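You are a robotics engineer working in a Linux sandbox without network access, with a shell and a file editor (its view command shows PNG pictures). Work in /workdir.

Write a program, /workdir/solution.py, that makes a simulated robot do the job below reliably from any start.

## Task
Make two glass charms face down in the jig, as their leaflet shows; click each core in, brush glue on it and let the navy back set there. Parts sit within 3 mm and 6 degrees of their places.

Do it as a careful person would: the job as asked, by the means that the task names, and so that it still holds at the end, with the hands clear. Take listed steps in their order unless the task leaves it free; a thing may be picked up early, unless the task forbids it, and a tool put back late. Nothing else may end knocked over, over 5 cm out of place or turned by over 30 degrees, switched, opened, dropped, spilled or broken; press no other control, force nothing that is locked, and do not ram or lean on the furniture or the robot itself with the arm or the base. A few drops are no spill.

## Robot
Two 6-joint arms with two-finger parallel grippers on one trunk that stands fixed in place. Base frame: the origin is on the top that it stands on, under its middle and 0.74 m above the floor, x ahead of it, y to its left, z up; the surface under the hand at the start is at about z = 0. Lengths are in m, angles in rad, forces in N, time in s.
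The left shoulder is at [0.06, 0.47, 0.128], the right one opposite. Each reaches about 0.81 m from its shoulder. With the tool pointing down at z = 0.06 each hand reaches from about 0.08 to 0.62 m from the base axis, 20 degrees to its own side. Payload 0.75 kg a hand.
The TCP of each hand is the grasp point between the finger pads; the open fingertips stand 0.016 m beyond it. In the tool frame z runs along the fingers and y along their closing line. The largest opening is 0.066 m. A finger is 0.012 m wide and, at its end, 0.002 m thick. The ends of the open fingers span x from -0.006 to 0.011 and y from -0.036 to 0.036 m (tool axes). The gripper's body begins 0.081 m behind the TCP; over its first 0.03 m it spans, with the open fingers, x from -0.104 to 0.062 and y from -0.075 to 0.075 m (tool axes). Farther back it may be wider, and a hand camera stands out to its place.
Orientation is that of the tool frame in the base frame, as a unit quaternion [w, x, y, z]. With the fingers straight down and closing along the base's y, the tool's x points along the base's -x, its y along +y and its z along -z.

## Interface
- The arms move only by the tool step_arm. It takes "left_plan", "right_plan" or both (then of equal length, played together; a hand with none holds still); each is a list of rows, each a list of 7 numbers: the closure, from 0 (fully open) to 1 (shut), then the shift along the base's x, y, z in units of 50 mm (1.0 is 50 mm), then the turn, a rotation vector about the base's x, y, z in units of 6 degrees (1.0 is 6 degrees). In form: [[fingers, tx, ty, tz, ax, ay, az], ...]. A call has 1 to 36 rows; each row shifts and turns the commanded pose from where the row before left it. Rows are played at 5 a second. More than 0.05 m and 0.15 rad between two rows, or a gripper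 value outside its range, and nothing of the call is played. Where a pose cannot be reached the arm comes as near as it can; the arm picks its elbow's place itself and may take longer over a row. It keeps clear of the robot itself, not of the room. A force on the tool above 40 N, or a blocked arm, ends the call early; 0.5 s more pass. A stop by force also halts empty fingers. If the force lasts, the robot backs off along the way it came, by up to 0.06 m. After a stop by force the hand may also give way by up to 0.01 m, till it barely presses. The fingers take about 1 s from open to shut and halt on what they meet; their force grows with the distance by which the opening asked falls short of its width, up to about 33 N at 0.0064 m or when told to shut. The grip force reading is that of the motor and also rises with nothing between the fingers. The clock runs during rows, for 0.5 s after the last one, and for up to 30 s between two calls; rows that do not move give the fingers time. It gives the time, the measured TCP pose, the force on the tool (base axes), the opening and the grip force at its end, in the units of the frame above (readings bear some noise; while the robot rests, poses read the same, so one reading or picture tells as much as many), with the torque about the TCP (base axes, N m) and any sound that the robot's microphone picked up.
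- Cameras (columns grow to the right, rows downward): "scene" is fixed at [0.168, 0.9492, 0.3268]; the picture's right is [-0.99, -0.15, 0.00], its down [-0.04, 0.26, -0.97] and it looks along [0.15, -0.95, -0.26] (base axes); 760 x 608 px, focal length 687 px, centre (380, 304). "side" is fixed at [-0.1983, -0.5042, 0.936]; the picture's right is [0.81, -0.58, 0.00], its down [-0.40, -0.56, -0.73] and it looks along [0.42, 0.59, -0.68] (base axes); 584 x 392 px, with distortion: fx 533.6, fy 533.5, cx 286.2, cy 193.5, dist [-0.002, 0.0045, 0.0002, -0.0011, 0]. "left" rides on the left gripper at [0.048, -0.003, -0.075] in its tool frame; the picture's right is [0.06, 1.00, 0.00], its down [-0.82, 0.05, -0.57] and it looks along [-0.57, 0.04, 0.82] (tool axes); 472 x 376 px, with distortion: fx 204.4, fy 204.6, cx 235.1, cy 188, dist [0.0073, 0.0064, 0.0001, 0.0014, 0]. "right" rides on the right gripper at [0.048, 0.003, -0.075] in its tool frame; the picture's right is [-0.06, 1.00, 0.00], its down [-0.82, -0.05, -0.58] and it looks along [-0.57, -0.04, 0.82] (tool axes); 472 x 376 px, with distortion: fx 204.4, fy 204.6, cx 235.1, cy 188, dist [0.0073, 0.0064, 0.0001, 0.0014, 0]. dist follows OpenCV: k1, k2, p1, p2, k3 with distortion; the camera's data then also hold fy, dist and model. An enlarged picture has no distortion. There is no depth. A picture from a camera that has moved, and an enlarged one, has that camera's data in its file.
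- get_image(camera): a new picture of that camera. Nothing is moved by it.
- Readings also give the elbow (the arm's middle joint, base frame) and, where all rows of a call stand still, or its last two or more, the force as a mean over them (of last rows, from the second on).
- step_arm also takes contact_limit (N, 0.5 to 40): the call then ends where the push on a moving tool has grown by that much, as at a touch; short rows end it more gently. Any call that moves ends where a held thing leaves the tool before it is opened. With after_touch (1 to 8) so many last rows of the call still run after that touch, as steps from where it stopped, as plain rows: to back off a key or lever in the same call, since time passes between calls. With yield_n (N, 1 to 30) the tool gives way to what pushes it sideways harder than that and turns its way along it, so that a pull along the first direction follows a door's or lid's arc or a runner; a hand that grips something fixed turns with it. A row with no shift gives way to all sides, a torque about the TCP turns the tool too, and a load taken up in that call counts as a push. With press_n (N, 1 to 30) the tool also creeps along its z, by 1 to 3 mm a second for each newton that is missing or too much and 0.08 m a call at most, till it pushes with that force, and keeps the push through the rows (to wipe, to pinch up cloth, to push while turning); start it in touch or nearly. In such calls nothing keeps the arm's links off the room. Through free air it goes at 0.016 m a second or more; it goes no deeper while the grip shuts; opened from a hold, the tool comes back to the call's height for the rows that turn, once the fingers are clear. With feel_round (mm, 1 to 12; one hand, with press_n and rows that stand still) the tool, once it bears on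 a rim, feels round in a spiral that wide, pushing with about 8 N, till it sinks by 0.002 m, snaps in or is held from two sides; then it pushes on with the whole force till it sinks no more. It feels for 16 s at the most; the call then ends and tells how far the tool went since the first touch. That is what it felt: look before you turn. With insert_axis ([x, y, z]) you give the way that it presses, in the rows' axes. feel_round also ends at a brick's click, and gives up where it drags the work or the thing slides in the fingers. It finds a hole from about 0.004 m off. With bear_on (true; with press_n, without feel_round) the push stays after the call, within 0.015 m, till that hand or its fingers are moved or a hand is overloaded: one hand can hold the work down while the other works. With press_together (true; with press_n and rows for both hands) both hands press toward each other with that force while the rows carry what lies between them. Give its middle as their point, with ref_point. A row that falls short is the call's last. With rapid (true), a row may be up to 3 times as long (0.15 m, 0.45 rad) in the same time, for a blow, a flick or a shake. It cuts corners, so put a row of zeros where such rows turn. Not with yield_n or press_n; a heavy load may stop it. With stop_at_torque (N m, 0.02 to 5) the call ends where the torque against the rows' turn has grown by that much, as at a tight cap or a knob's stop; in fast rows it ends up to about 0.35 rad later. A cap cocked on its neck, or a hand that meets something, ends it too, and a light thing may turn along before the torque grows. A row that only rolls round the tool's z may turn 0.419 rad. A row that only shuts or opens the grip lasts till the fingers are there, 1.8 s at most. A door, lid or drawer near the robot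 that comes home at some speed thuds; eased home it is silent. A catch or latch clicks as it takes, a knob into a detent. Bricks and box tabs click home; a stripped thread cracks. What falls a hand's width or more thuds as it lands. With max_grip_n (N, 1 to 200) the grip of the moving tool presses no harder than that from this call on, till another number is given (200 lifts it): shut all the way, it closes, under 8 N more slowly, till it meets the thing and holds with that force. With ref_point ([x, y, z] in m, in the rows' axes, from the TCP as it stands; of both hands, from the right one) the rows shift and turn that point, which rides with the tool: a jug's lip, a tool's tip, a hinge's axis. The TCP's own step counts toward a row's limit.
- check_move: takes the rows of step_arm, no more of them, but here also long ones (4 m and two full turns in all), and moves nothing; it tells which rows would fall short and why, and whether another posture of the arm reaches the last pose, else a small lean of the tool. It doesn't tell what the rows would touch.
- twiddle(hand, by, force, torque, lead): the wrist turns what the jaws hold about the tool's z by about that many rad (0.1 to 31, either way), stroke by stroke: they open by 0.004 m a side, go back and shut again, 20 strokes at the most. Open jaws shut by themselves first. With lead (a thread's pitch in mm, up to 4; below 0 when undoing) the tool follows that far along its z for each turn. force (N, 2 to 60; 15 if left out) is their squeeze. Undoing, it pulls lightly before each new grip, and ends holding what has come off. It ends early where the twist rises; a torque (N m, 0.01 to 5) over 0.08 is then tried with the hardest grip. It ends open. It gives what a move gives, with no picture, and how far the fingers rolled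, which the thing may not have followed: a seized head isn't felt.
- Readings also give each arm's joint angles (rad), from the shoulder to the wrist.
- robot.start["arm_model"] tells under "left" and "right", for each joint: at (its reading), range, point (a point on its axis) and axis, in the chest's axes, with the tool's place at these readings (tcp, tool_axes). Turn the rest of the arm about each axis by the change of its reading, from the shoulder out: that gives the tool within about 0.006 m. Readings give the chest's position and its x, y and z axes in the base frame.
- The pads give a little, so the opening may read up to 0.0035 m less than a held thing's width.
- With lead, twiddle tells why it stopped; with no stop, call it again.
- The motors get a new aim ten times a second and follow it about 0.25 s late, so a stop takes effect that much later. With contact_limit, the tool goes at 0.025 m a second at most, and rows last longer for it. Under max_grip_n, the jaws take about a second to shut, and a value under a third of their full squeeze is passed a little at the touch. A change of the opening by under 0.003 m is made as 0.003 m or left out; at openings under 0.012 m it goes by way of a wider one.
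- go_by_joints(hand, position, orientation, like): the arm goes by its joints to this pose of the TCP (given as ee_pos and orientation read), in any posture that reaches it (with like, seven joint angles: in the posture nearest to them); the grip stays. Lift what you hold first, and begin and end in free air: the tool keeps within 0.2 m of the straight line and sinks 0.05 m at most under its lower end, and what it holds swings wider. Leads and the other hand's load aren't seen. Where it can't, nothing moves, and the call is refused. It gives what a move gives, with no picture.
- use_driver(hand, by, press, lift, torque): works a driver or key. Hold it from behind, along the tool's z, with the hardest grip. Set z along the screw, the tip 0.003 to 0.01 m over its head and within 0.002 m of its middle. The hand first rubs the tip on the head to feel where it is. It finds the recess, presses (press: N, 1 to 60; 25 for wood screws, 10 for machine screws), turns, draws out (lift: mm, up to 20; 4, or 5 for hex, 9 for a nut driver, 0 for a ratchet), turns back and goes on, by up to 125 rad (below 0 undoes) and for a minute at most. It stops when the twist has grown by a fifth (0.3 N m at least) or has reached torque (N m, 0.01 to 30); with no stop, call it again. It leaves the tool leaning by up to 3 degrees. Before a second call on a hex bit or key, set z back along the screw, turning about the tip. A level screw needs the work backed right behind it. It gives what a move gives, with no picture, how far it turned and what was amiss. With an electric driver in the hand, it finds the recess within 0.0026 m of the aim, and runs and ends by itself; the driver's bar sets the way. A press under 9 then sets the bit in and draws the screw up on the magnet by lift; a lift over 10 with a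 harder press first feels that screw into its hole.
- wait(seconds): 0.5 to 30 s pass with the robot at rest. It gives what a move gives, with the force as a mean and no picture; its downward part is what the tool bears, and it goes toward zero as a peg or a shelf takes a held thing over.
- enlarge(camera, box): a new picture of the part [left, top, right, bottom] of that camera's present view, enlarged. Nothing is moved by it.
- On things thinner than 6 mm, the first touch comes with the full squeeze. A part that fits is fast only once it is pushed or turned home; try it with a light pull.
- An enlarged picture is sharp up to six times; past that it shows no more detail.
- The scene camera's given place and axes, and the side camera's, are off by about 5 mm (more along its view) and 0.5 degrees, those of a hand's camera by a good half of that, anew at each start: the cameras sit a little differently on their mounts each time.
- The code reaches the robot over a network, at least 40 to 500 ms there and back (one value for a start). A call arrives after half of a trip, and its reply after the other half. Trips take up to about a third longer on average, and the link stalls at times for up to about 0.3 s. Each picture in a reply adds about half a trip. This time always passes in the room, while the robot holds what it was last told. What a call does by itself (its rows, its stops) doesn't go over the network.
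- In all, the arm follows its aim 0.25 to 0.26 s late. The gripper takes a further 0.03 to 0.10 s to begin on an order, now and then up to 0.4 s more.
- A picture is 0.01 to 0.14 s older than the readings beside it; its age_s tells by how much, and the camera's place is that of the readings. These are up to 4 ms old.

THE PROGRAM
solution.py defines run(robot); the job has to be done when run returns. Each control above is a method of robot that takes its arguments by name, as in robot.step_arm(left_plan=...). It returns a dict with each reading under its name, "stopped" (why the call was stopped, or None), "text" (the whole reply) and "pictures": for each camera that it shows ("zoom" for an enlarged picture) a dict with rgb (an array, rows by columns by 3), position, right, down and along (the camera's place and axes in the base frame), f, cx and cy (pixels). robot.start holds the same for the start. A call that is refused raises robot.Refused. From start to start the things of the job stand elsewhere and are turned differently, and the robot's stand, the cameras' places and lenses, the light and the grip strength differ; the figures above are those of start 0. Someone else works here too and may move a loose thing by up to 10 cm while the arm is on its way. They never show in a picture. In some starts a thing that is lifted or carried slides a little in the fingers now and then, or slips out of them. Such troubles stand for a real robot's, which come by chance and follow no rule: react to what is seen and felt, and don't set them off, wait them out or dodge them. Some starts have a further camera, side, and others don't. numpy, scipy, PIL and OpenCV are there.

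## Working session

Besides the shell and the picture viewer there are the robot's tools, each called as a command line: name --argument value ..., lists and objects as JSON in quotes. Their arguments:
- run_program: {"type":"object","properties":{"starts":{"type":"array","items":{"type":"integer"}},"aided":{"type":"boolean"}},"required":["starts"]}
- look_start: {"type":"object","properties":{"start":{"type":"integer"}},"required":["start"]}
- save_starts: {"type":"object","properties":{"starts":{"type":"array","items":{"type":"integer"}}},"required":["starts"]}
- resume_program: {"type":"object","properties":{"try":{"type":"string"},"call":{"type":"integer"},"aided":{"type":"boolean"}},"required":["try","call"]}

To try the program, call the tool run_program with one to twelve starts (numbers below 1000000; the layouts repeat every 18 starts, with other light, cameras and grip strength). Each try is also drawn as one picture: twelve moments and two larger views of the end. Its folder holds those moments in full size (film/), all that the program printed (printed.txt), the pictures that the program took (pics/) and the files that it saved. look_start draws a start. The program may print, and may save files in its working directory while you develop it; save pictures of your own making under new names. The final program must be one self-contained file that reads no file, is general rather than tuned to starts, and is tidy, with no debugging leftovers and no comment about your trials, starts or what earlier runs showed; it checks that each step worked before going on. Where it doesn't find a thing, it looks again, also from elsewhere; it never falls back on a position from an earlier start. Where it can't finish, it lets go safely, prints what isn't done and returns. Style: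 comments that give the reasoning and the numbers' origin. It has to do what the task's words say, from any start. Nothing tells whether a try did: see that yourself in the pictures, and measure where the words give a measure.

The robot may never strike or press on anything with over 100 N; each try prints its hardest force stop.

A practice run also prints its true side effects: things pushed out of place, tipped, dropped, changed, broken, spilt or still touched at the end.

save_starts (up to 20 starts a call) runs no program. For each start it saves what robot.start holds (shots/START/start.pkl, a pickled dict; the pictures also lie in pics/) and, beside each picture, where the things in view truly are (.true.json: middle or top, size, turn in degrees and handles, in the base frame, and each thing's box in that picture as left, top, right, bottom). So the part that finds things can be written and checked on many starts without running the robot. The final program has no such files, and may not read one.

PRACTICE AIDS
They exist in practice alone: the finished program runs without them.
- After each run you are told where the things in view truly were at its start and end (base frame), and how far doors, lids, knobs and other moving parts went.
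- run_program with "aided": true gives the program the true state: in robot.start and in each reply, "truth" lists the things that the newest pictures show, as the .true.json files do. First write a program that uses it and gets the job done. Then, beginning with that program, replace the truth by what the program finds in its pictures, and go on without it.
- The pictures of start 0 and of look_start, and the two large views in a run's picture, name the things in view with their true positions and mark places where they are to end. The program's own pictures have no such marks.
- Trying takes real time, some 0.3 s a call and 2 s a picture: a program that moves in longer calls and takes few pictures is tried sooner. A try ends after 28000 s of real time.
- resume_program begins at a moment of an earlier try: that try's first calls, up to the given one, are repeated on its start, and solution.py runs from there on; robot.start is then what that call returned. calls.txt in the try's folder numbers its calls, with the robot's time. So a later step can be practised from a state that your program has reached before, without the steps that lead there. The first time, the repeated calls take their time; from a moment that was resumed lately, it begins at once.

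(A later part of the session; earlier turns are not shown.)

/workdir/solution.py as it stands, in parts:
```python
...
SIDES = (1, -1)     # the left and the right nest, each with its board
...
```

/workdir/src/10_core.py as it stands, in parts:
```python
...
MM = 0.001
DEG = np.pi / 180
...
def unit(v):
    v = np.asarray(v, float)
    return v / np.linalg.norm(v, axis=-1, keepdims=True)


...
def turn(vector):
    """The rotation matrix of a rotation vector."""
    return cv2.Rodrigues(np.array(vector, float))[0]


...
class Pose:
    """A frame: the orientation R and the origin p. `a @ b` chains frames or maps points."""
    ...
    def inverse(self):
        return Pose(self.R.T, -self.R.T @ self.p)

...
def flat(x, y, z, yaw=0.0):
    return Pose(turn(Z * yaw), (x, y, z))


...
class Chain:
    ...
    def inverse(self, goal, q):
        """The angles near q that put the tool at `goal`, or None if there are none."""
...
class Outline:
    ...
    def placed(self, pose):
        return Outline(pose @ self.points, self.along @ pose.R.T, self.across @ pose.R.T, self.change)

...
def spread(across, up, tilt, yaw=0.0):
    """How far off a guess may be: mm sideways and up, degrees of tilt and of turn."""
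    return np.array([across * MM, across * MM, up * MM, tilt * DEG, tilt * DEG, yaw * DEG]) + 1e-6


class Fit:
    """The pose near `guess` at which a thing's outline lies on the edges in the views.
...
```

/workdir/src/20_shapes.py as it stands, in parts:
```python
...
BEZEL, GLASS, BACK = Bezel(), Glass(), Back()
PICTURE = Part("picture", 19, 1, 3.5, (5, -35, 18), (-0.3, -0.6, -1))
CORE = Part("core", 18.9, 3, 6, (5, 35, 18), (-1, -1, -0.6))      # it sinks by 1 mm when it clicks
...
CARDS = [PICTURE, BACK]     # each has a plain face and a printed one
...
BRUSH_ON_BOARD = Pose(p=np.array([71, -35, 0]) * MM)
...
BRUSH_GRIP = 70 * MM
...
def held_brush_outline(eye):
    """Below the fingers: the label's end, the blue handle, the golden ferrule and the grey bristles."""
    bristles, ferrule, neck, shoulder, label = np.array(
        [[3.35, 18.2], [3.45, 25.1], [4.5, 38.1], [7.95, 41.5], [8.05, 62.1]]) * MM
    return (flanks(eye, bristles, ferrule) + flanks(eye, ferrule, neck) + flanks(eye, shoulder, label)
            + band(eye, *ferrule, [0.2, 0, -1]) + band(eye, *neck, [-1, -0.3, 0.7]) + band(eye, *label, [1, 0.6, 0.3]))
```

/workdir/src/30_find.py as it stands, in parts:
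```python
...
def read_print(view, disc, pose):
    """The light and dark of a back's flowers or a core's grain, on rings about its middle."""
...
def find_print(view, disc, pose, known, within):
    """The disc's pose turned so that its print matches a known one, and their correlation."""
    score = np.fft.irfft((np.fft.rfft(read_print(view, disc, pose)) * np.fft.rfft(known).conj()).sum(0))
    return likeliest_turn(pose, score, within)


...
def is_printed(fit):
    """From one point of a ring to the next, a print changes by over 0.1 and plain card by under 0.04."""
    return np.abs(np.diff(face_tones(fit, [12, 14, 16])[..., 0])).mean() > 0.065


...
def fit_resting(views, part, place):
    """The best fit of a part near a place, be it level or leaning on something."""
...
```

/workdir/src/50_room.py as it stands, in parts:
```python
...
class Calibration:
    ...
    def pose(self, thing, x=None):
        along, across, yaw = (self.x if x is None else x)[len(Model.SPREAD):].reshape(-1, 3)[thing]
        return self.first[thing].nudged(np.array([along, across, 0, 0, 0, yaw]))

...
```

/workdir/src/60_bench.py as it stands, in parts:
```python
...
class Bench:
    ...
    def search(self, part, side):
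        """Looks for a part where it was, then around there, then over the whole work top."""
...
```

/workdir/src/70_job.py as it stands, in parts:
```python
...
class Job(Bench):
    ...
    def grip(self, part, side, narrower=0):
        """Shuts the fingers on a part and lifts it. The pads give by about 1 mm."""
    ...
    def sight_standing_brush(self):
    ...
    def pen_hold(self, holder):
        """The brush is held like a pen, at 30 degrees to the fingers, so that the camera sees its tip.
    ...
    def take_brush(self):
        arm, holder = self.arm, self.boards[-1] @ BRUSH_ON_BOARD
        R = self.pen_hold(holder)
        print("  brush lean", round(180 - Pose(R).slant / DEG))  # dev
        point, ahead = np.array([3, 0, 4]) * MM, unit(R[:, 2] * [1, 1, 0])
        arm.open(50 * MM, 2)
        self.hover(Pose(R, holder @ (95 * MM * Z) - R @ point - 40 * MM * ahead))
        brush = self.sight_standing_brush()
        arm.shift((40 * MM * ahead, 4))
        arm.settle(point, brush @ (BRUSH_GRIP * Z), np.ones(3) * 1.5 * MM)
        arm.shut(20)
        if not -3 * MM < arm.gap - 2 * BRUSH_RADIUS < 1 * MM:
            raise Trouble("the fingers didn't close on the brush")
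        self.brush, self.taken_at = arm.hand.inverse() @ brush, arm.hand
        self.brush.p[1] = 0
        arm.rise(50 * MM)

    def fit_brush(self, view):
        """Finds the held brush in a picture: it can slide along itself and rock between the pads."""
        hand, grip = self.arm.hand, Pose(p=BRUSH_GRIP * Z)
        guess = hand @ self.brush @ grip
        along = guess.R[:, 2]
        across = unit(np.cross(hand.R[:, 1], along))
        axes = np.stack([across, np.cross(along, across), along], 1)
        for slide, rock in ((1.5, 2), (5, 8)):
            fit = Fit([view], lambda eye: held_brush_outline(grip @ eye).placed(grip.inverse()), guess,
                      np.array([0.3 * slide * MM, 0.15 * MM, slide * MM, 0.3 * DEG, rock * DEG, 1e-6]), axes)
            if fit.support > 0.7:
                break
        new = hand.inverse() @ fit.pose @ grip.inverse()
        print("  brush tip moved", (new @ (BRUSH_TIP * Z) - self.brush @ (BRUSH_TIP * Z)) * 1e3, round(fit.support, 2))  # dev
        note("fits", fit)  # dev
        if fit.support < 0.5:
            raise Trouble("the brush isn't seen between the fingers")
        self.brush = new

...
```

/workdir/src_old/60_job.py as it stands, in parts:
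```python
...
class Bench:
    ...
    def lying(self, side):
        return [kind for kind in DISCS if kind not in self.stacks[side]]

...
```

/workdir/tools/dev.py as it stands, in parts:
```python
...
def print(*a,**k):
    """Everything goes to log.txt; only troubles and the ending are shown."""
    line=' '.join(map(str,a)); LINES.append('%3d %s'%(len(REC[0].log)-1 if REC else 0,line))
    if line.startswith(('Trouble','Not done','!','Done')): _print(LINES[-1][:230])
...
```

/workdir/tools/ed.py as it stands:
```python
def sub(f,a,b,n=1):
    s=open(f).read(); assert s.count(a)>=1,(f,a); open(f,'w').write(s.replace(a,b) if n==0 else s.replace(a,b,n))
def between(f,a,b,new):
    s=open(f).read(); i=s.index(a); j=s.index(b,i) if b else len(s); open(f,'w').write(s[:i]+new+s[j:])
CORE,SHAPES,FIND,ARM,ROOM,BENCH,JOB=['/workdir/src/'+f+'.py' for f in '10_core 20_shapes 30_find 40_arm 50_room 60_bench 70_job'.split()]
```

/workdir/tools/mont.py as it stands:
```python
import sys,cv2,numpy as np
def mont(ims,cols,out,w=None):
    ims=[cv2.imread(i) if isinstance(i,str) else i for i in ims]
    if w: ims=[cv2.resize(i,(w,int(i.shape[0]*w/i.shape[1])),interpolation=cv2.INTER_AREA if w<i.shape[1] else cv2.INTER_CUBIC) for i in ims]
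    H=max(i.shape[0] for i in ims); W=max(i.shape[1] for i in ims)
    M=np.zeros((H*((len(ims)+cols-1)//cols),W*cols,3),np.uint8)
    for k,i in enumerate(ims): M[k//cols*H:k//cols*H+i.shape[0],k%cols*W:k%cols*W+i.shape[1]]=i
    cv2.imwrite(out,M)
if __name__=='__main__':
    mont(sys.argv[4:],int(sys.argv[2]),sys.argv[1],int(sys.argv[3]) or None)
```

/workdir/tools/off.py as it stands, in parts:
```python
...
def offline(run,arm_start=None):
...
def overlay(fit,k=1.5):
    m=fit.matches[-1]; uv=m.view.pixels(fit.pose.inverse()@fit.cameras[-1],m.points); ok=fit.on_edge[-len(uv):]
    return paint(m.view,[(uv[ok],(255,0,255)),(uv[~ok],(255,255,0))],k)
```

```bash
cd /workdir && cat > tools/b1.py <<'E'
from off import *
import sys
run,cases=sys.argv[1],eval(sys.argv[2])
J,V,N=offline(run); arm=J.arm; ims=[]
for stand,helds in cases:
    v=V(stand,.05); arm.look=lambda *a:v
    brush=J.sight_standing_brush(); holder=J.boards[-1]@BRUSH_ON_BOARD
    R=J.pen_hold(holder); point=np.array([3,0,4])*MM
    hand=Pose(R,brush@(BRUSH_GRIP*Z)-R@point)
    B=hand.inverse()@brush; print('axis in tool',B.R[:,2].round(3),'origin y',B.p[1]*1e3); B.p[1]=0
    for h in helds:
        v=V(h,.0145); grip=Pose(p=BRUSH_GRIP*Z); hand=arm.hand
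        for name,b in (('old',B),('square',Pose(turn(np.cross(B.R[:,2],unit(B.R[:,2]*[1,0,1])))@B.R,B.p))):
            guess=hand@b@grip; along=guess.R[:,2]; across=unit(np.cross(hand.R[:,1],along)); axes=np.stack([across,np.cross(along,across),along],1)
            out=[]
            for slide,rock,side,tilt in ((1.5,2,.15,.3),(5,8,.15,.3),(2,3,.5,1.5)):
                fit=Fit([v],lambda eye:held_brush_outline(grip@eye).placed(grip.inverse()),guess,np.array([.3*slide*MM,side*MM,slide*MM,tilt*DEG,rock*DEG,1e-6]),axes)
                n=hand.inverse()@fit.pose; out.append('%.2f y%.1f ty%.1f'%(fit.support,n.p[1]*1e3,n.R[1,2]/DEG))
            print(h,name,out)
        ims.append(overlay(fit,1))
mont(ims,4,'view/%s.png'%run)
E
cd tools; for a in "102_start84 [(360,[371]),(447,[458,461])]" "102_start88 [(475,[485,497])]" "102_start87 [(434,[444,447])]"; do (cd ..; python tools/b1.py $a 2>&1 | grep -v "^board" > /tmp/b_${a:9:2}.txt ) & done; wait; cat /tmp/b_8*.txt
```

```text
  holder [ 0.2  -0.21 -0.79] 0.93
  standing 0.91 1
axis in tool [-0.56 -0.   -0.83] origin y 0.19395668156685364
371 old ['0.85 y-0.3 ty-0.1', '0.85 y-0.2 ty0.0', '0.84 y-0.2 ty-0.1']
371 square ['0.84 y-0.2 ty-0.0', '0.82 y0.2 ty0.4', '0.85 y-0.2 ty-0.1']
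  holder [-0.43  0.52 -0.68] 0.9
  standing 0.86 4
axis in tool [-0.57 -0.07 -0.82] origin y 4.826765668539068
458 old ['0.20 y-4.8 ty-4.0', '0.17 y-4.9 ty-3.8', '0.36 y-2.9 ty-4.9']
458 square ['0.94 y0.1 ty-1.0', '0.96 y0.2 ty-1.0', '0.93 y0.1 ty-1.2']
461 old ['0.24 y-4.7 ty-3.6', '0.18 y-4.7 ty-4.7', '0.43 y-2.5 ty-4.4']
461 square ['0.82 y-0.1 ty-1.2', '0.78 y0.2 ty-0.9', '0.82 y-0.3 ty-1.5']
  holder [ 0.18  1.72 -1.  ] 0.91
  standing 0.83 2
axis in tool [-0.5  -0.03 -0.87] origin y 1.8807856121277888
444 old ['0.19 y-1.5 ty-1.9', '0.19 y-1.6 ty-2.0', '0.92 y-0.1 ty-2.0']
444 square ['0.93 y0.0 ty-1.7', '0.92 y0.0 ty-1.8', '0.93 y-0.1 ty-1.9']
447 old ['0.26 y-1.4 ty-2.4', '0.29 y-1.4 ty-2.2', '0.87 y-0.2 ty-2.0']
447 square ['0.79 y-0.0 ty-1.7', '0.79 y-0.0 ty-1.7', '0.87 y-0.2 ty-2.0']
  holder [ 1.51  2.17 -0.61] 0.91
  standing 0.91 2
axis in tool [-0.5  -0.04 -0.86] origin y 2.9032710405061946
485 old ['0.46 y-2.2 ty-3.1', '0.47 y-2.1 ty-3.0', '0.78 y-0.1 ty-0.1']
485 square ['0.77 y0.1 ty0.2', '0.83 y0.4 ty0.3', '0.81 y0.4 ty0.4']
497 old ['0.44 y-2.2 ty-3.3', '0.46 y-2.2 ty-3.4', '0.79 y-0.2 ty-0.3']
497 square ['0.80 y0.1 ty0.0', '0.82 y0.3 ty0.2', '0.82 y0.3 ty0.2']
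```

```bash
cd /workdir && cat > tools/e103.py <<'E'
from ed import *
sub(JOB,'''        self.brush, self.taken_at = arm.hand.inverse() @ brush, arm.hand
        self.brush.p[1] = 0
''','''        # It may have leant in its holder, but the pads centre it and set it nearly square to themselves.
        held = arm.hand.inverse() @ brush @ Pose(p=BRUSH_GRIP * Z)
        square = Pose(turn(np.cross(held.R[:, 2], unit(held.R[:, 2] * [1, 0, 1]))) @ held.R, held.p * [1, 0, 1])
        self.brush, self.taken_at = square @ Pose(p=-BRUSH_GRIP * Z), arm.hand
''')
sub(JOB,'''        for slide, rock in ((1.5, 2), (5, 8)):
            fit = Fit([view], lambda eye: held_brush_outline(grip @ eye).placed(grip.inverse()), guess,
                      np.array([0.3 * slide * MM, 0.15 * MM, slide * MM, 0.3 * DEG, rock * DEG, 1e-6]), axes)
            if fit.support > 0.7:
                break
''','''        fit = max((Fit([view], lambda eye: held_brush_outline(grip @ eye).placed(grip.inverse()), guess,
                       np.array([0.3 * slide * MM, 0.1 * slide * MM, slide * MM, tilt * DEG, rock * DEG, 1e-6]), axes)
                   for slide, tilt, rock in ((1.5, 0.7, 2), (3, 1.5, 4), (6, 1.5, 8))), key=lambda fit: fit.support)
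''')
E
python tools/e103.py; for s in 67 68 70; do echo == $s; ls runs/102_start$s/pics/*.png | xargs -n1 basename | sed 's/_zoom.png//;s/_left.png/L/' | tr '\n' ' '; echo; done
P=runs/102_start67/pics; python tools/mont.py view/a.png 6 290 $(ls $P/*.png | tail -24)
```

```text
== 67
000L 000_right.png 000_scene.png 000_side.png 003L 006L 008L 010L 013L 015L 018 020 023 025 028 030 033 035 038 040 043 045 046 049 051 057 070 071 086 088 090 095 108 109 120 125 135 145 150 161 163 168 178 187 192 202 212 216 226 235 239 249 259 274 284 293 308 317 340 345 351 356 367 369 372 382 390 402 407 416 440 444 450 455 465 472 484 
== 68
000L 000_right.png 000_scene.png 000_side.png 005L 007L 009L 012L 014L 016L 019 021 024 026 029 031 034 036 039 041 044 046 047 050 052 057 070 071 083 085 087 092 105 106 118 123 135 137 140 142L 144L 146L 148L 151L 153L 155 157 160 162 166 185 187 192 202 211 215 226 234 239 252 262 266 277 287 291 302 311 326 342 352 369 384 393 416 420 427 433 445 455 466 471 481 505 509 517 522 531 540 551 
== 70
000L 000_right.png 000_scene.png 000_side.png 003L 006L 008L 010L 013L 015L 018 020 023 025 028 030 033 035 038 040 043 045 046 049 051 071L 073L 075L 077L 080L 082L 086 088 093 105 106 121 123 125 130 145 146 156 161 174 177 181 197 201 214 224 228 241 257 261 272 275 285 289 299 309 324 335 344 359 368 391 395 403 408 418 420 422L 424L 426L 429L 431L 433L 435 437 439 457 460L 462L 464L 466L 468L 470L 472 474 476L 478L 480L 482L 484L 487L 489 491 493 512 515L 517L 519L 521L 523L 525L 527 529 547 564 576 578 580L 582L 584L 586L 588L 590L 592 594 596 616 634 646 648 650L 652L 654L 656L 658L 660L 662 664 667 669 671 673 675 677 679 681 683 685 687 689 691 693 695 697 699 701 703 705 707 710 712 714 716 718 720 722 724 726 728 730 732 734 736 738 740 742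 744 746 749 751 753 755 757 759 761 763 765 767 769 771 773 775 777 779 781 783 785 788 790 792 794 796 798 800 802 804 806 808 810 812 814 816 818 820 822 824 826 828 830 832 835 837 839 841 843 845 847 849 851 853 855 
```

View /workdir/view/a.png

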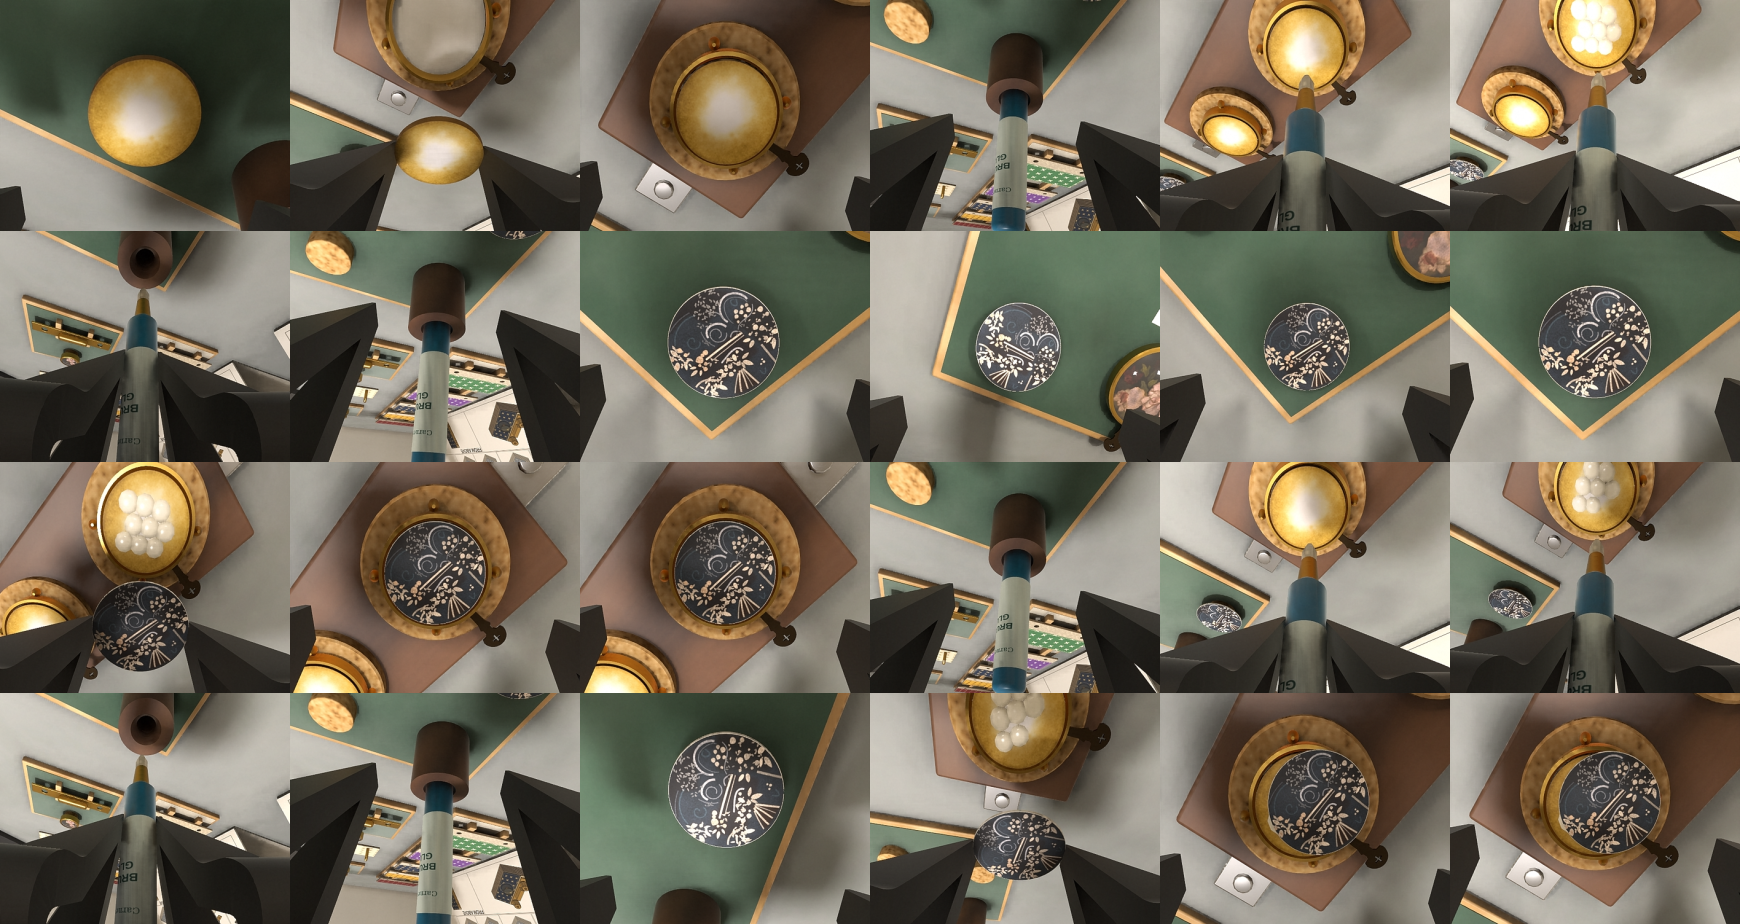

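```bash
cd /workdir && P=runs/102_start70/pics; python tools/mont.py view/a.png 6 290 $(for i in 408 418 420 435 437 439 457 472 474 489 491 493 512 527 529 547 564 576 578 592 594 596 616 634 646 648 662 664 851 855; do echo $P/${i}_zoom.png; done); ls -t exp | head -40; grep -l "glue\|drag" exp/*.py
```

```text
_head.py
dry.py
bond.py
regrip.py
hem2.py
hem.py
g75.py
all.py
lean.py
selfhit.py
spin.py
show.py
_p.py
hung.py
probe54.py
glue6.py
glue5.py
glue4r.py
glue0r.py
glue4.py
glue3.py
glue2.py
glue0.py
glue1.py
wedge.py
skew.py
flip.py
roll.py
creep.py
h3.py
h2.py
rest.py
h1.py
f9.py
f8.py
g1.py
f7.py
f6.py
f5.py
_t.py
exp/b3.py
exp/b4.py
exp/dry.py
exp/f4.py
exp/f5.py
exp/f6.py
exp/h2.py
```

View /workdir/view/a.png

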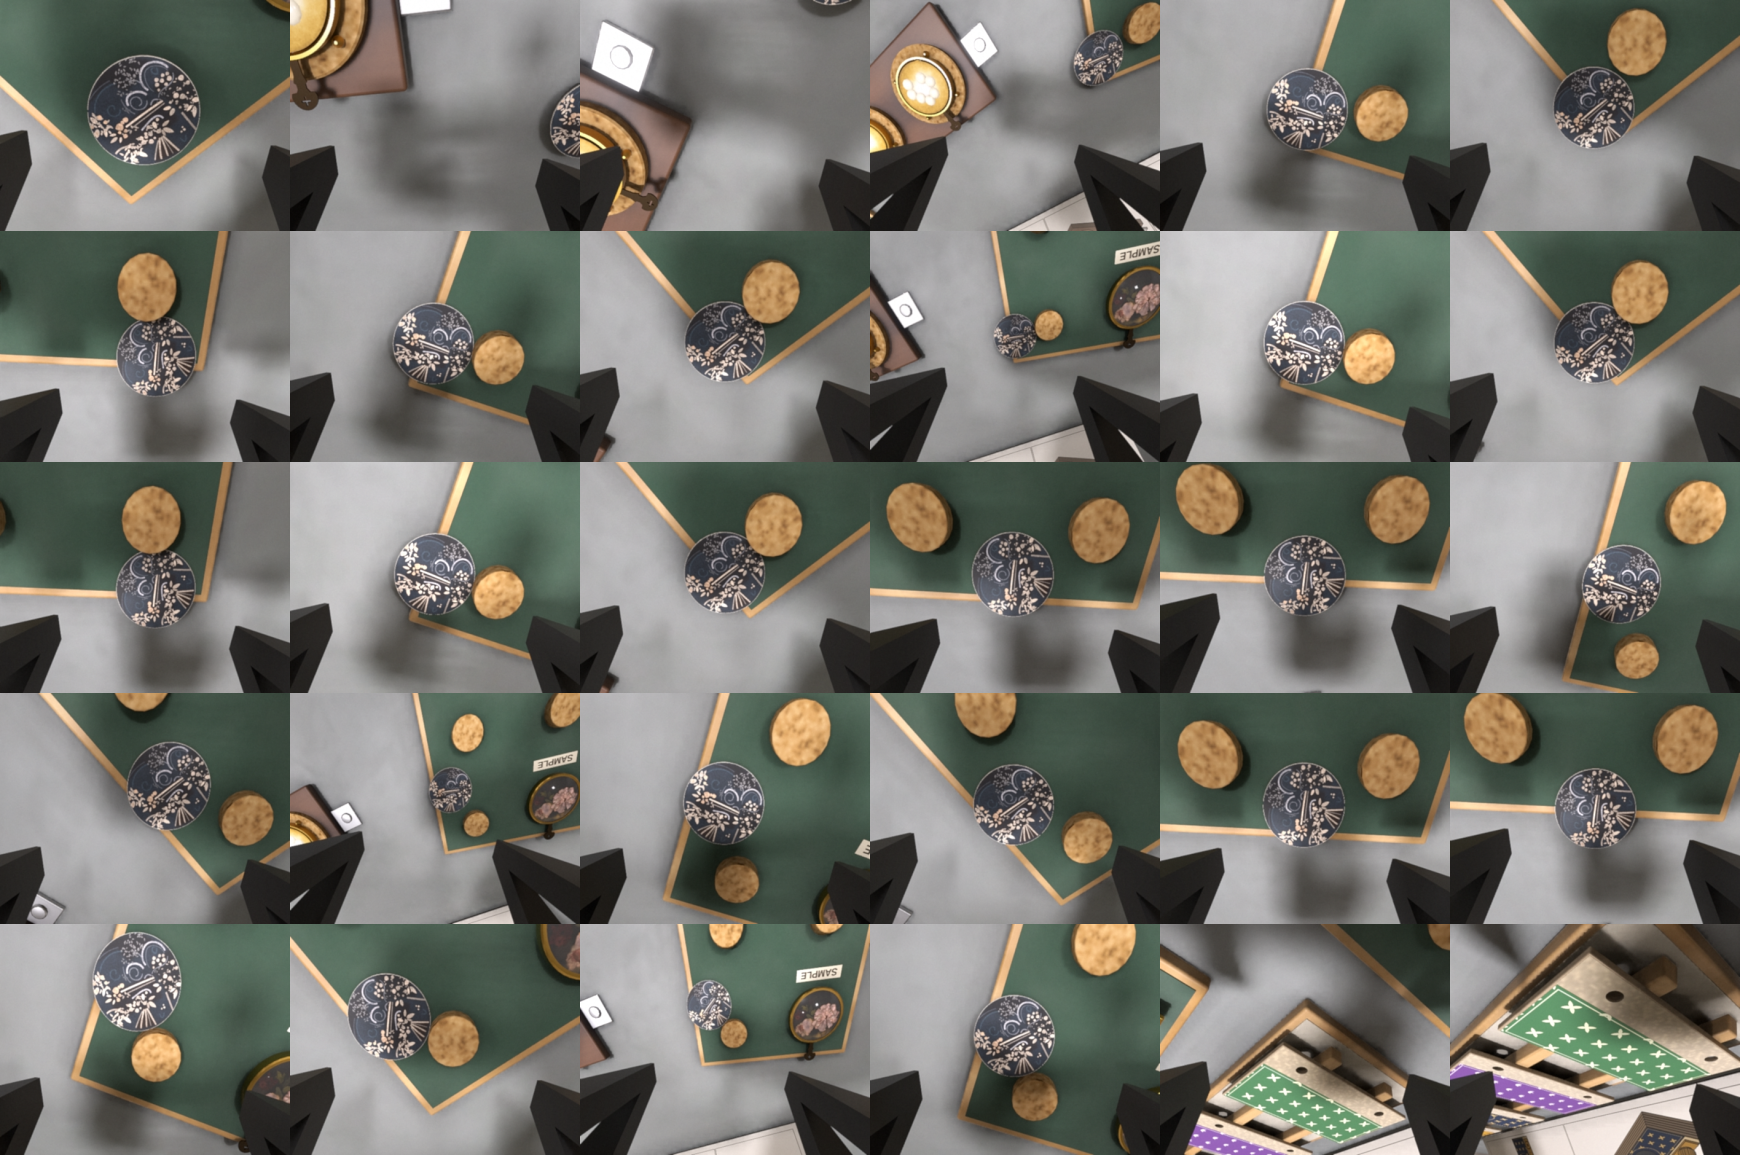

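```bash
cd /workdir && cat > tools/b2.py <<'E'
from off import *
J,V,N=offline('102_start70'); arm=J.arm; ims=[]
v=V(408); fit=Fit([v],BACK.outline,J.lying[BACK,1],spread(2.5,.7,.7)); print(fit.support,fit.pose.p*1e3); J.prints[BACK]=read_print(v,BACK,fit.pose)
for pair,place in (((646,648),(.311,.352,0)),((664,667),(.311,.352,0)),((472,474),(.345,.322,0)),((592,594),(.30,.34,0))):
    views=[V(i) for i in pair]; place=np.array(place)
    for kind in CARDS:
        for v in views:
            fit=fit_resting([v],kind,place); print(pair,kind.name,round(fit.support,2),fit.pose.p*1e3,round(fit.pose.slant/DEG),is_printed(fit),[round(find_print(w,BACK,fit.pose,J.prints[BACK],180)[1],2) for w in views])
            if kind is BACK and fit.support: ims.append(overlay(fit,1))
mont(ims,4,'view/a.png')
E
python tools/b2.py; cat exp/bond.py exp/glue6.py; sed -n 1,85p src/50_room.py
```

```text
0.90625 [343.66 358.02  18.41]
(646, 648) picture 0.92 [311.28 351.66   9.67] 6 True [np.float32(0.62), np.float32(0.73)]
(646, 648) picture 0.88 [311.49 352.05  10.92] 5 True [np.float32(0.17), np.float32(0.9)]
(646, 648) back 0.89 [311.14 351.18   7.49] 15 True [np.float32(0.59), np.float32(0.23)]
(646, 648) back 0.89 [311.62 350.92   7.54] 0 True [np.float32(0.79), np.float32(0.97)]
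(664, 667) picture 0.92 [311.46 351.89   9.13] 4 True [np.float32(0.67), np.float32(0.37)]
(664, 667) picture 0.89 [311.37 351.51   9.85] 5 True [np.float32(0.8), np.float32(0.89)]
(664, 667) back 0.85 [311.77 351.51   7.6 ] 0 True [np.float32(0.97), np.float32(0.38)]
(664, 667) back 0.86 [311.83 350.63   7.25] 0 True [np.float32(0.28), np.float32(0.98)]
(472, 474) picture 0.81 [341.09 332.35   6.02] 7 True [np.float32(0.79), np.float32(0.18)]
(472, 474) picture 0.81 [341.02 330.12   4.12] 4 True [np.float32(0.11), np.float32(0.55)]
(472, 474) back 0.84 [340.31 332.24   7.51] 1 True [np.float32(0.97), np.float32(0.41)]
(472, 474) back 0.88 [340.48 331.49   7.65] 0 True [np.float32(0.32), np.float32(0.97)]
(592, 594) picture 0.42 [295.63 346.79   7.13] 29 True [np.float32(0.18), np.float32(0.15)]
(592, 594) picture 0.31 [299.06 345.12   7.73] 27 True [np.float32(0.12), np.float32(0.12)]
(592, 594) back 0.6 [301.12 344.07   5.56] 33 True [np.float32(0.16), np.float32(0.14)]
(592, 594) back 0.23 [301.09 341.34   7.4 ] 30 True [np.float32(0.14), np.float32(0.11)]
def experiment(robot):
    J=resumed(robot); arm=J.arm; side=1
    def show(side,tag):
        J.look_at(J.nest(side).p+5*MM*Z,0.07); note('pic'); T=[t for t in robot.log[-1][2].get('truth',[]) if 'navy' in t['name'] and np.linalg.norm((np.array(t['centre'])-J.nest(side).p)[:2])<.03]
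        print('!',tag,side,round(arm.reply['time']),[(np.round(np.array(t['centre'])*1e3,1).tolist(),t['yaw'],t['tilt']) for t in T])
    top=J.nest(side)@(9*MM*Z)
    for force in (6,):
        R,tip=J.fingertip_pose([top+2*MM*Z],J.obstacles(),1*MM); arm.shut(30)
        J.hover(Pose(R,top+20*MM*Z-R@tip)); arm.come_down(top+5*MM*Z-arm.hand@tip)
        arm.shift((np.zeros(3),15),press_n=force); arm.shift((50*MM*Z,4)); show(side,force)
    robot.wait(seconds=30); robot.wait(seconds=30)
    J.slide(top,np.array([[-.008,0,0]])); show(side,'slid')
def T(J,tag):
    J.arm.look(J.nest(1).p,.09); print('!',tag,round(J.arm.reply['time']-J.t0,1),round(J.arm.gap*1e3,1),((J.arm.hand@FINGERTIPS-J.nest(1).p)*1e3).round(1),truth_text([t for t in J.robot.log[-1][2]['truth'] if t['name'][:3] in('nav','ink') and abs(t['centre'][1]-.2)<.04 and abs(t['centre'][0]-.29)<.05]))
def experiment(robot):
    J=resumed(robot); arm=J.arm; nest=J.nest(1); J.t0=arm.reply['time']
    over=arm.hand@FINGERTIPS; arm.rise(25*MM); T(J,'before'); note('pic')
    for i in range(WAIT//30): arm.take(robot.wait(seconds=30))
    T(J,'after'); note('pic')
    arm.settle(FINGERTIPS,over,np.ones(3)*1.5*MM); arm.open(62*MM,1); J.note_release()
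    arm.come_down(nest.p+9*MM*Z-arm.hand@FINGERTIPS); arm.come_down(nest.p+7*MM*Z-arm.hand@FINGERTIPS)
    arm.take(robot.wait(seconds=30)); T(J,'laid')
    arm.shut(12); T(J,'shut')
    arm.open(62*MM,1); T(J,'open'); arm.rise(HOVER)


# ---------------------------------------------------------------- knowing the room

# Places and leans of the tool from which the hand camera sees the whole work top.
SURVEY = [(0.28, 0.08, 0.24, 0), (0.17, 0.10, 0.25, 0), (0.19, 0.30, 0.25, 0),
          (0.30, 0.36, 0.25, 0), (0.39, 0.33, 0.25, 10), (0.35, 0.10, 0.25, 15)]
TOP_LOW, TOP_HIGH = (0.02, -0.24), (0.62, 0.62)
# Looks at the jig: headings and leans that turn each wrist joint over a wide range, and distances
# from which it fills the picture. The close ones come last, when the errors are roughly known.
JIG_LOOKS = [(0, -15, 0.21), (-90, -20, 0.21), (-140, 5, 0.21), (-170, -20, 0.19), (-100, 10, 0.21),
             (-45, -25, 0.19), (5, 10, 0.21), (50, -20, 0.19), (90, 0, 0.19), (20, -5, 0.16),
             (-50, 10, 0.18), (-70, -5, 0.15)]
# Places over the boards and the jig at which a disc is held up to the scene camera.
SHOWING_PLACES = np.array([(x, y, 0.13) for x in (0.2, 0.27) for y in (0.1, 0.25, 0.38, 0.45)])


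class Block:
    """Something standing on the table: a rectangle with a rounded border, up to a height."""

    def __init__(self, pose, half, radius, top):
        self.back, self.half, self.radius, self.top = pose.inverse(), np.array(half) * MM, radius * MM, top * MM

    def distance(self, points):
        """How far the points are outside it; inside it, this is negative."""
        local = self.back @ points
        out = np.abs(local[..., :2]) - self.half
        beside = np.linalg.norm(out.clip(0), axis=-1) + out.max(-1).clip(None, 0) - self.radius
        return np.maximum(beside, local[..., 2] - self.top)


class Slope:
    """The leaflets, which stand in a row and lean back by 32 degrees."""

    def __init__(self, foot):
        self.foot, self.out = foot.p, foot.R @ [-np.cos(32 * DEG), 0, np.sin(32 * DEG)]

    def distance(self, points):
        return (points - self.foot) @ self.out


def clearance(obstacles, points):
    return min((obstacle.distance(points).min() for obstacle in obstacles), default=np.inf)


class Routes:
    """The easiest ways for a disc that is slid over a top, from its place to all others."""
    STEP = 3 * MM
    MIDDLE, HALF_WIDTH = 0.19, 0.31     # of this job's part of the table; the things of other jobs lie beyond

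    def __init__(self, start, radius, firm, yielding):
        line = np.arange(-0.2, 0.62, self.STEP)
        self.points = np.stack(np.meshgrid(line, line, [start[2]], indexing="ij"), -1)[:, :, 0]

        def room(obstacles, height):
            free = np.min([obstacle.distance(self.points + height * Z) for obstacle in obstacles], 0) > 0
            return (distance_transform_edt(free) - distance_transform_edt(~free)) * self.STEP

        # It keeps on its top and off what is firm; where it must, it shoves aside what yields.
        # The gripper's body likes to keep away from what is tall.
        off_top = (room(firm, -2 * MM) > -8 * MM) | (np.abs(self.points[..., 1] - self.MIDDLE) > self.HALF_WIDTH)
        cost = (1 + 1e4 * ((room(firm, 2 * MM) < radius) | off_top)
                + ((radius + 10 * MM - room(firm + yielding, 2 * MM)).clip(0) / (3 * MM)) ** 2
                + ((0.15 - room(firm + yielding, 0.11)).clip(0) / 0.03) ** 2)
        self.total = np.full(cost.shape, np.inf)
        self.total[self.cell(start)] = 0
        for _ in range(sum(cost.shape)):
            self.total = np.minimum(self.total, cv2.erode(self.total, None) + cost)

    def cell(self, place):
        return tuple(np.round((place - self.points[0, 0])[:2] / self.STEP).astype(int))

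    def effort(self, end):
        return self.total[self.cell(end)]

    def way(self, end):
        """Places some 15 mm apart, the last one being the end."""
        cells = [self.cell(end)]
        while self.total[cells[-1]] > 0:
            i, j = cells[-1]
            cells.append(min(((i + a, j + b) for a in (0, -1, 1) for b in (0, -1, 1)), key=lambda c: self.total[c]))
        smooth = gaussian_filter1d(self.points[tuple(np.transpose(cells))], 2, axis=0, mode="nearest")
        return np.vstack([smooth[4:-2:4][::-1], end])
```

View /workdir/view/a.png

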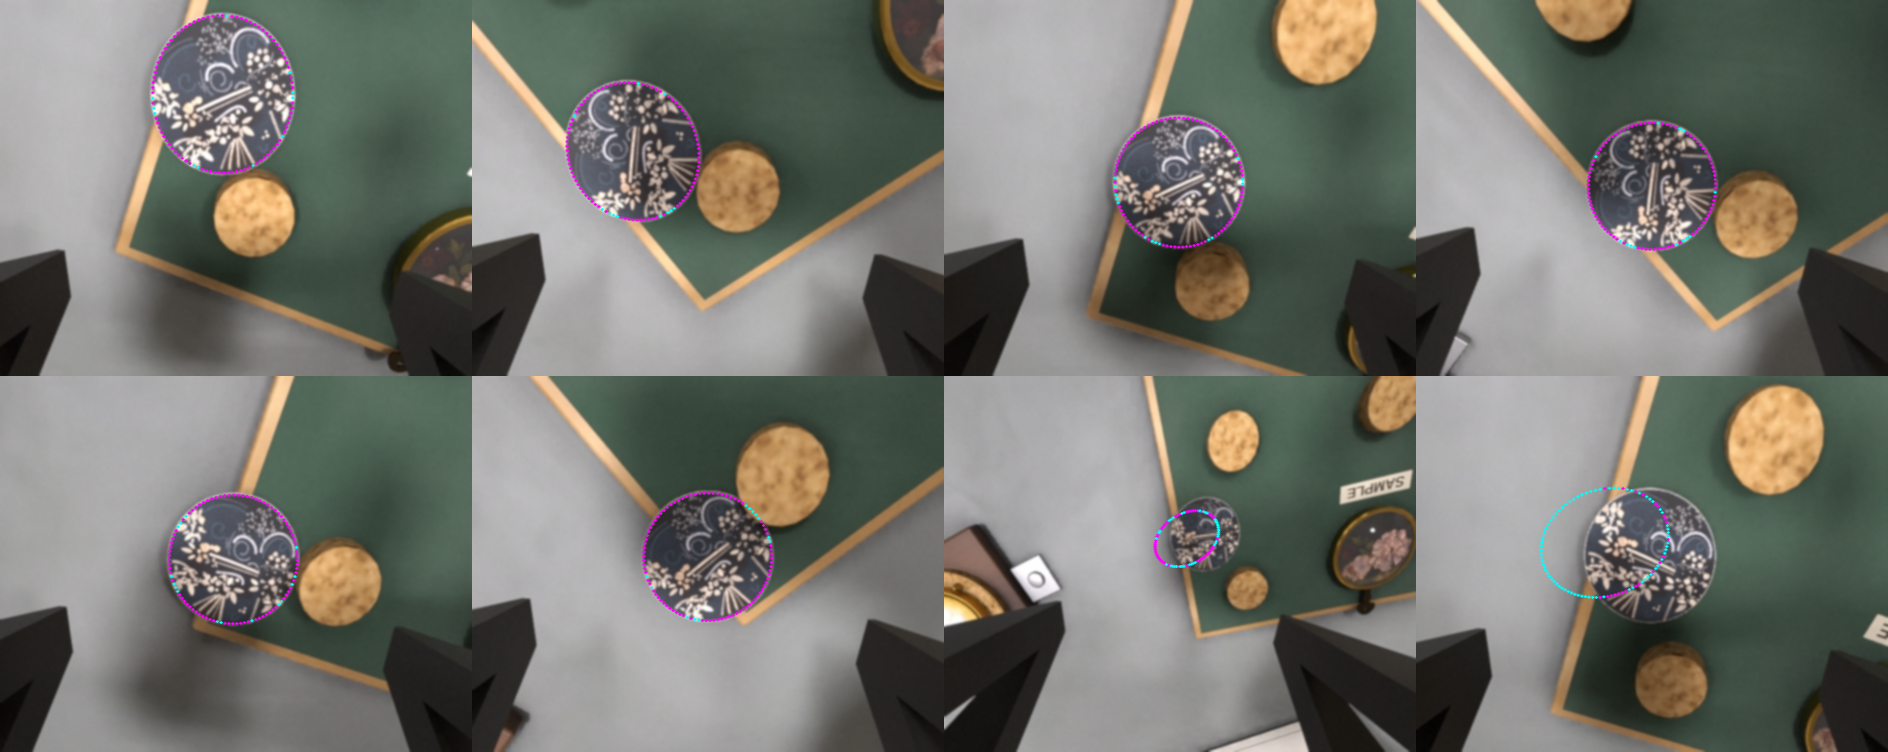

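```bash
cd /workdir && cat > tools/b3.py <<'E'
from off import *
J,V,N=offline('102_start70'); arm=J.arm; ims=[]
v=V(408); fit=Fit([v],BACK.outline,J.lying[BACK,1],spread(2.5,.7,.7)); J.prints[BACK]=read_print(v,BACK,fit.pose)
J.stacks={s:[BEZEL,GLASS,PICTURE,CORE] for s in SIDES}
J.lying={k:p for k,p in J.lying.items() if k[0] is BACK}; J.lying[BACK,1]=flat(.32,.335,.02,-1)
it=iter([n for n in N if n>=646]); 
def look(*a): n=next(it); print('pic',n); return V(n)
arm.look=look; J.look_at=look
try:
    import signal; signal.alarm(100); J.search(BACK,1)
except Exception as e: print(repr(e))
print(J.lying[BACK,1].p,J.flipped)
E
timeout 120 python tools/b3.py 2>&1 | head -50; P=runs/102_start70/pics; python tools/mont.py view/a.png 6 290 $(ls $P/*.png | sed -n '/664_/,$p' | head -12) $(ls $P/*.png | tail -6)
```

```text
pic 646
pic 648
  examine back [322.72 342.24   8.09] 30 0.28 
  print 0.13 -86
pic 650
pic 652
pic 654
pic 656
pic 658
pic 660
board 1 [-5.43  7.   -0.  ] 0
board -1 [0.32 0.67 0.  ] 0
pic 662
  ring [311.3 352.2  11. ] 0.68
pic 664
pic 667
  examine back [311.12 351.44   7.47] 34 0.88 
  print 0.16 93
  ring [347.7 364.8   3. ] 0.55
pic 669
pic 671
  examine back [347.12 364.78  11.05] 34 0.43 flipped
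  ring [339.3 355.7  20. ] 0.43
pic 673
pic 675
  examine back [339.3 355.7   0. ] 0 0.0 flipped
  ring [337.9 371.8  11. ] 0.37
pic 677
pic 679
  examine back [336.8  362.19   6.45] 16 0.41 
  print 0.1 -119
pic 681
  ring [284.4 447.    3. ] 0.47
pic 683
  ring [348.1 345.6   3. ] 0.28
pic 685
  ring [350.  338.5   3. ] 0.32
pic 687
  ring [313.6 221.   20. ] 0.32
pic 689
  ring [239.1 475.7  20. ] 0.22
pic 691
  ring [373.3 449.    3. ] 0.31
pic 693
  ring [171.9 381.3   3. ] 0.2
pic 695
  ring [289.8 453.2   3. ] 0.01
pic 697
  ring [150.  16.   3.] 0.0
pic 699
```

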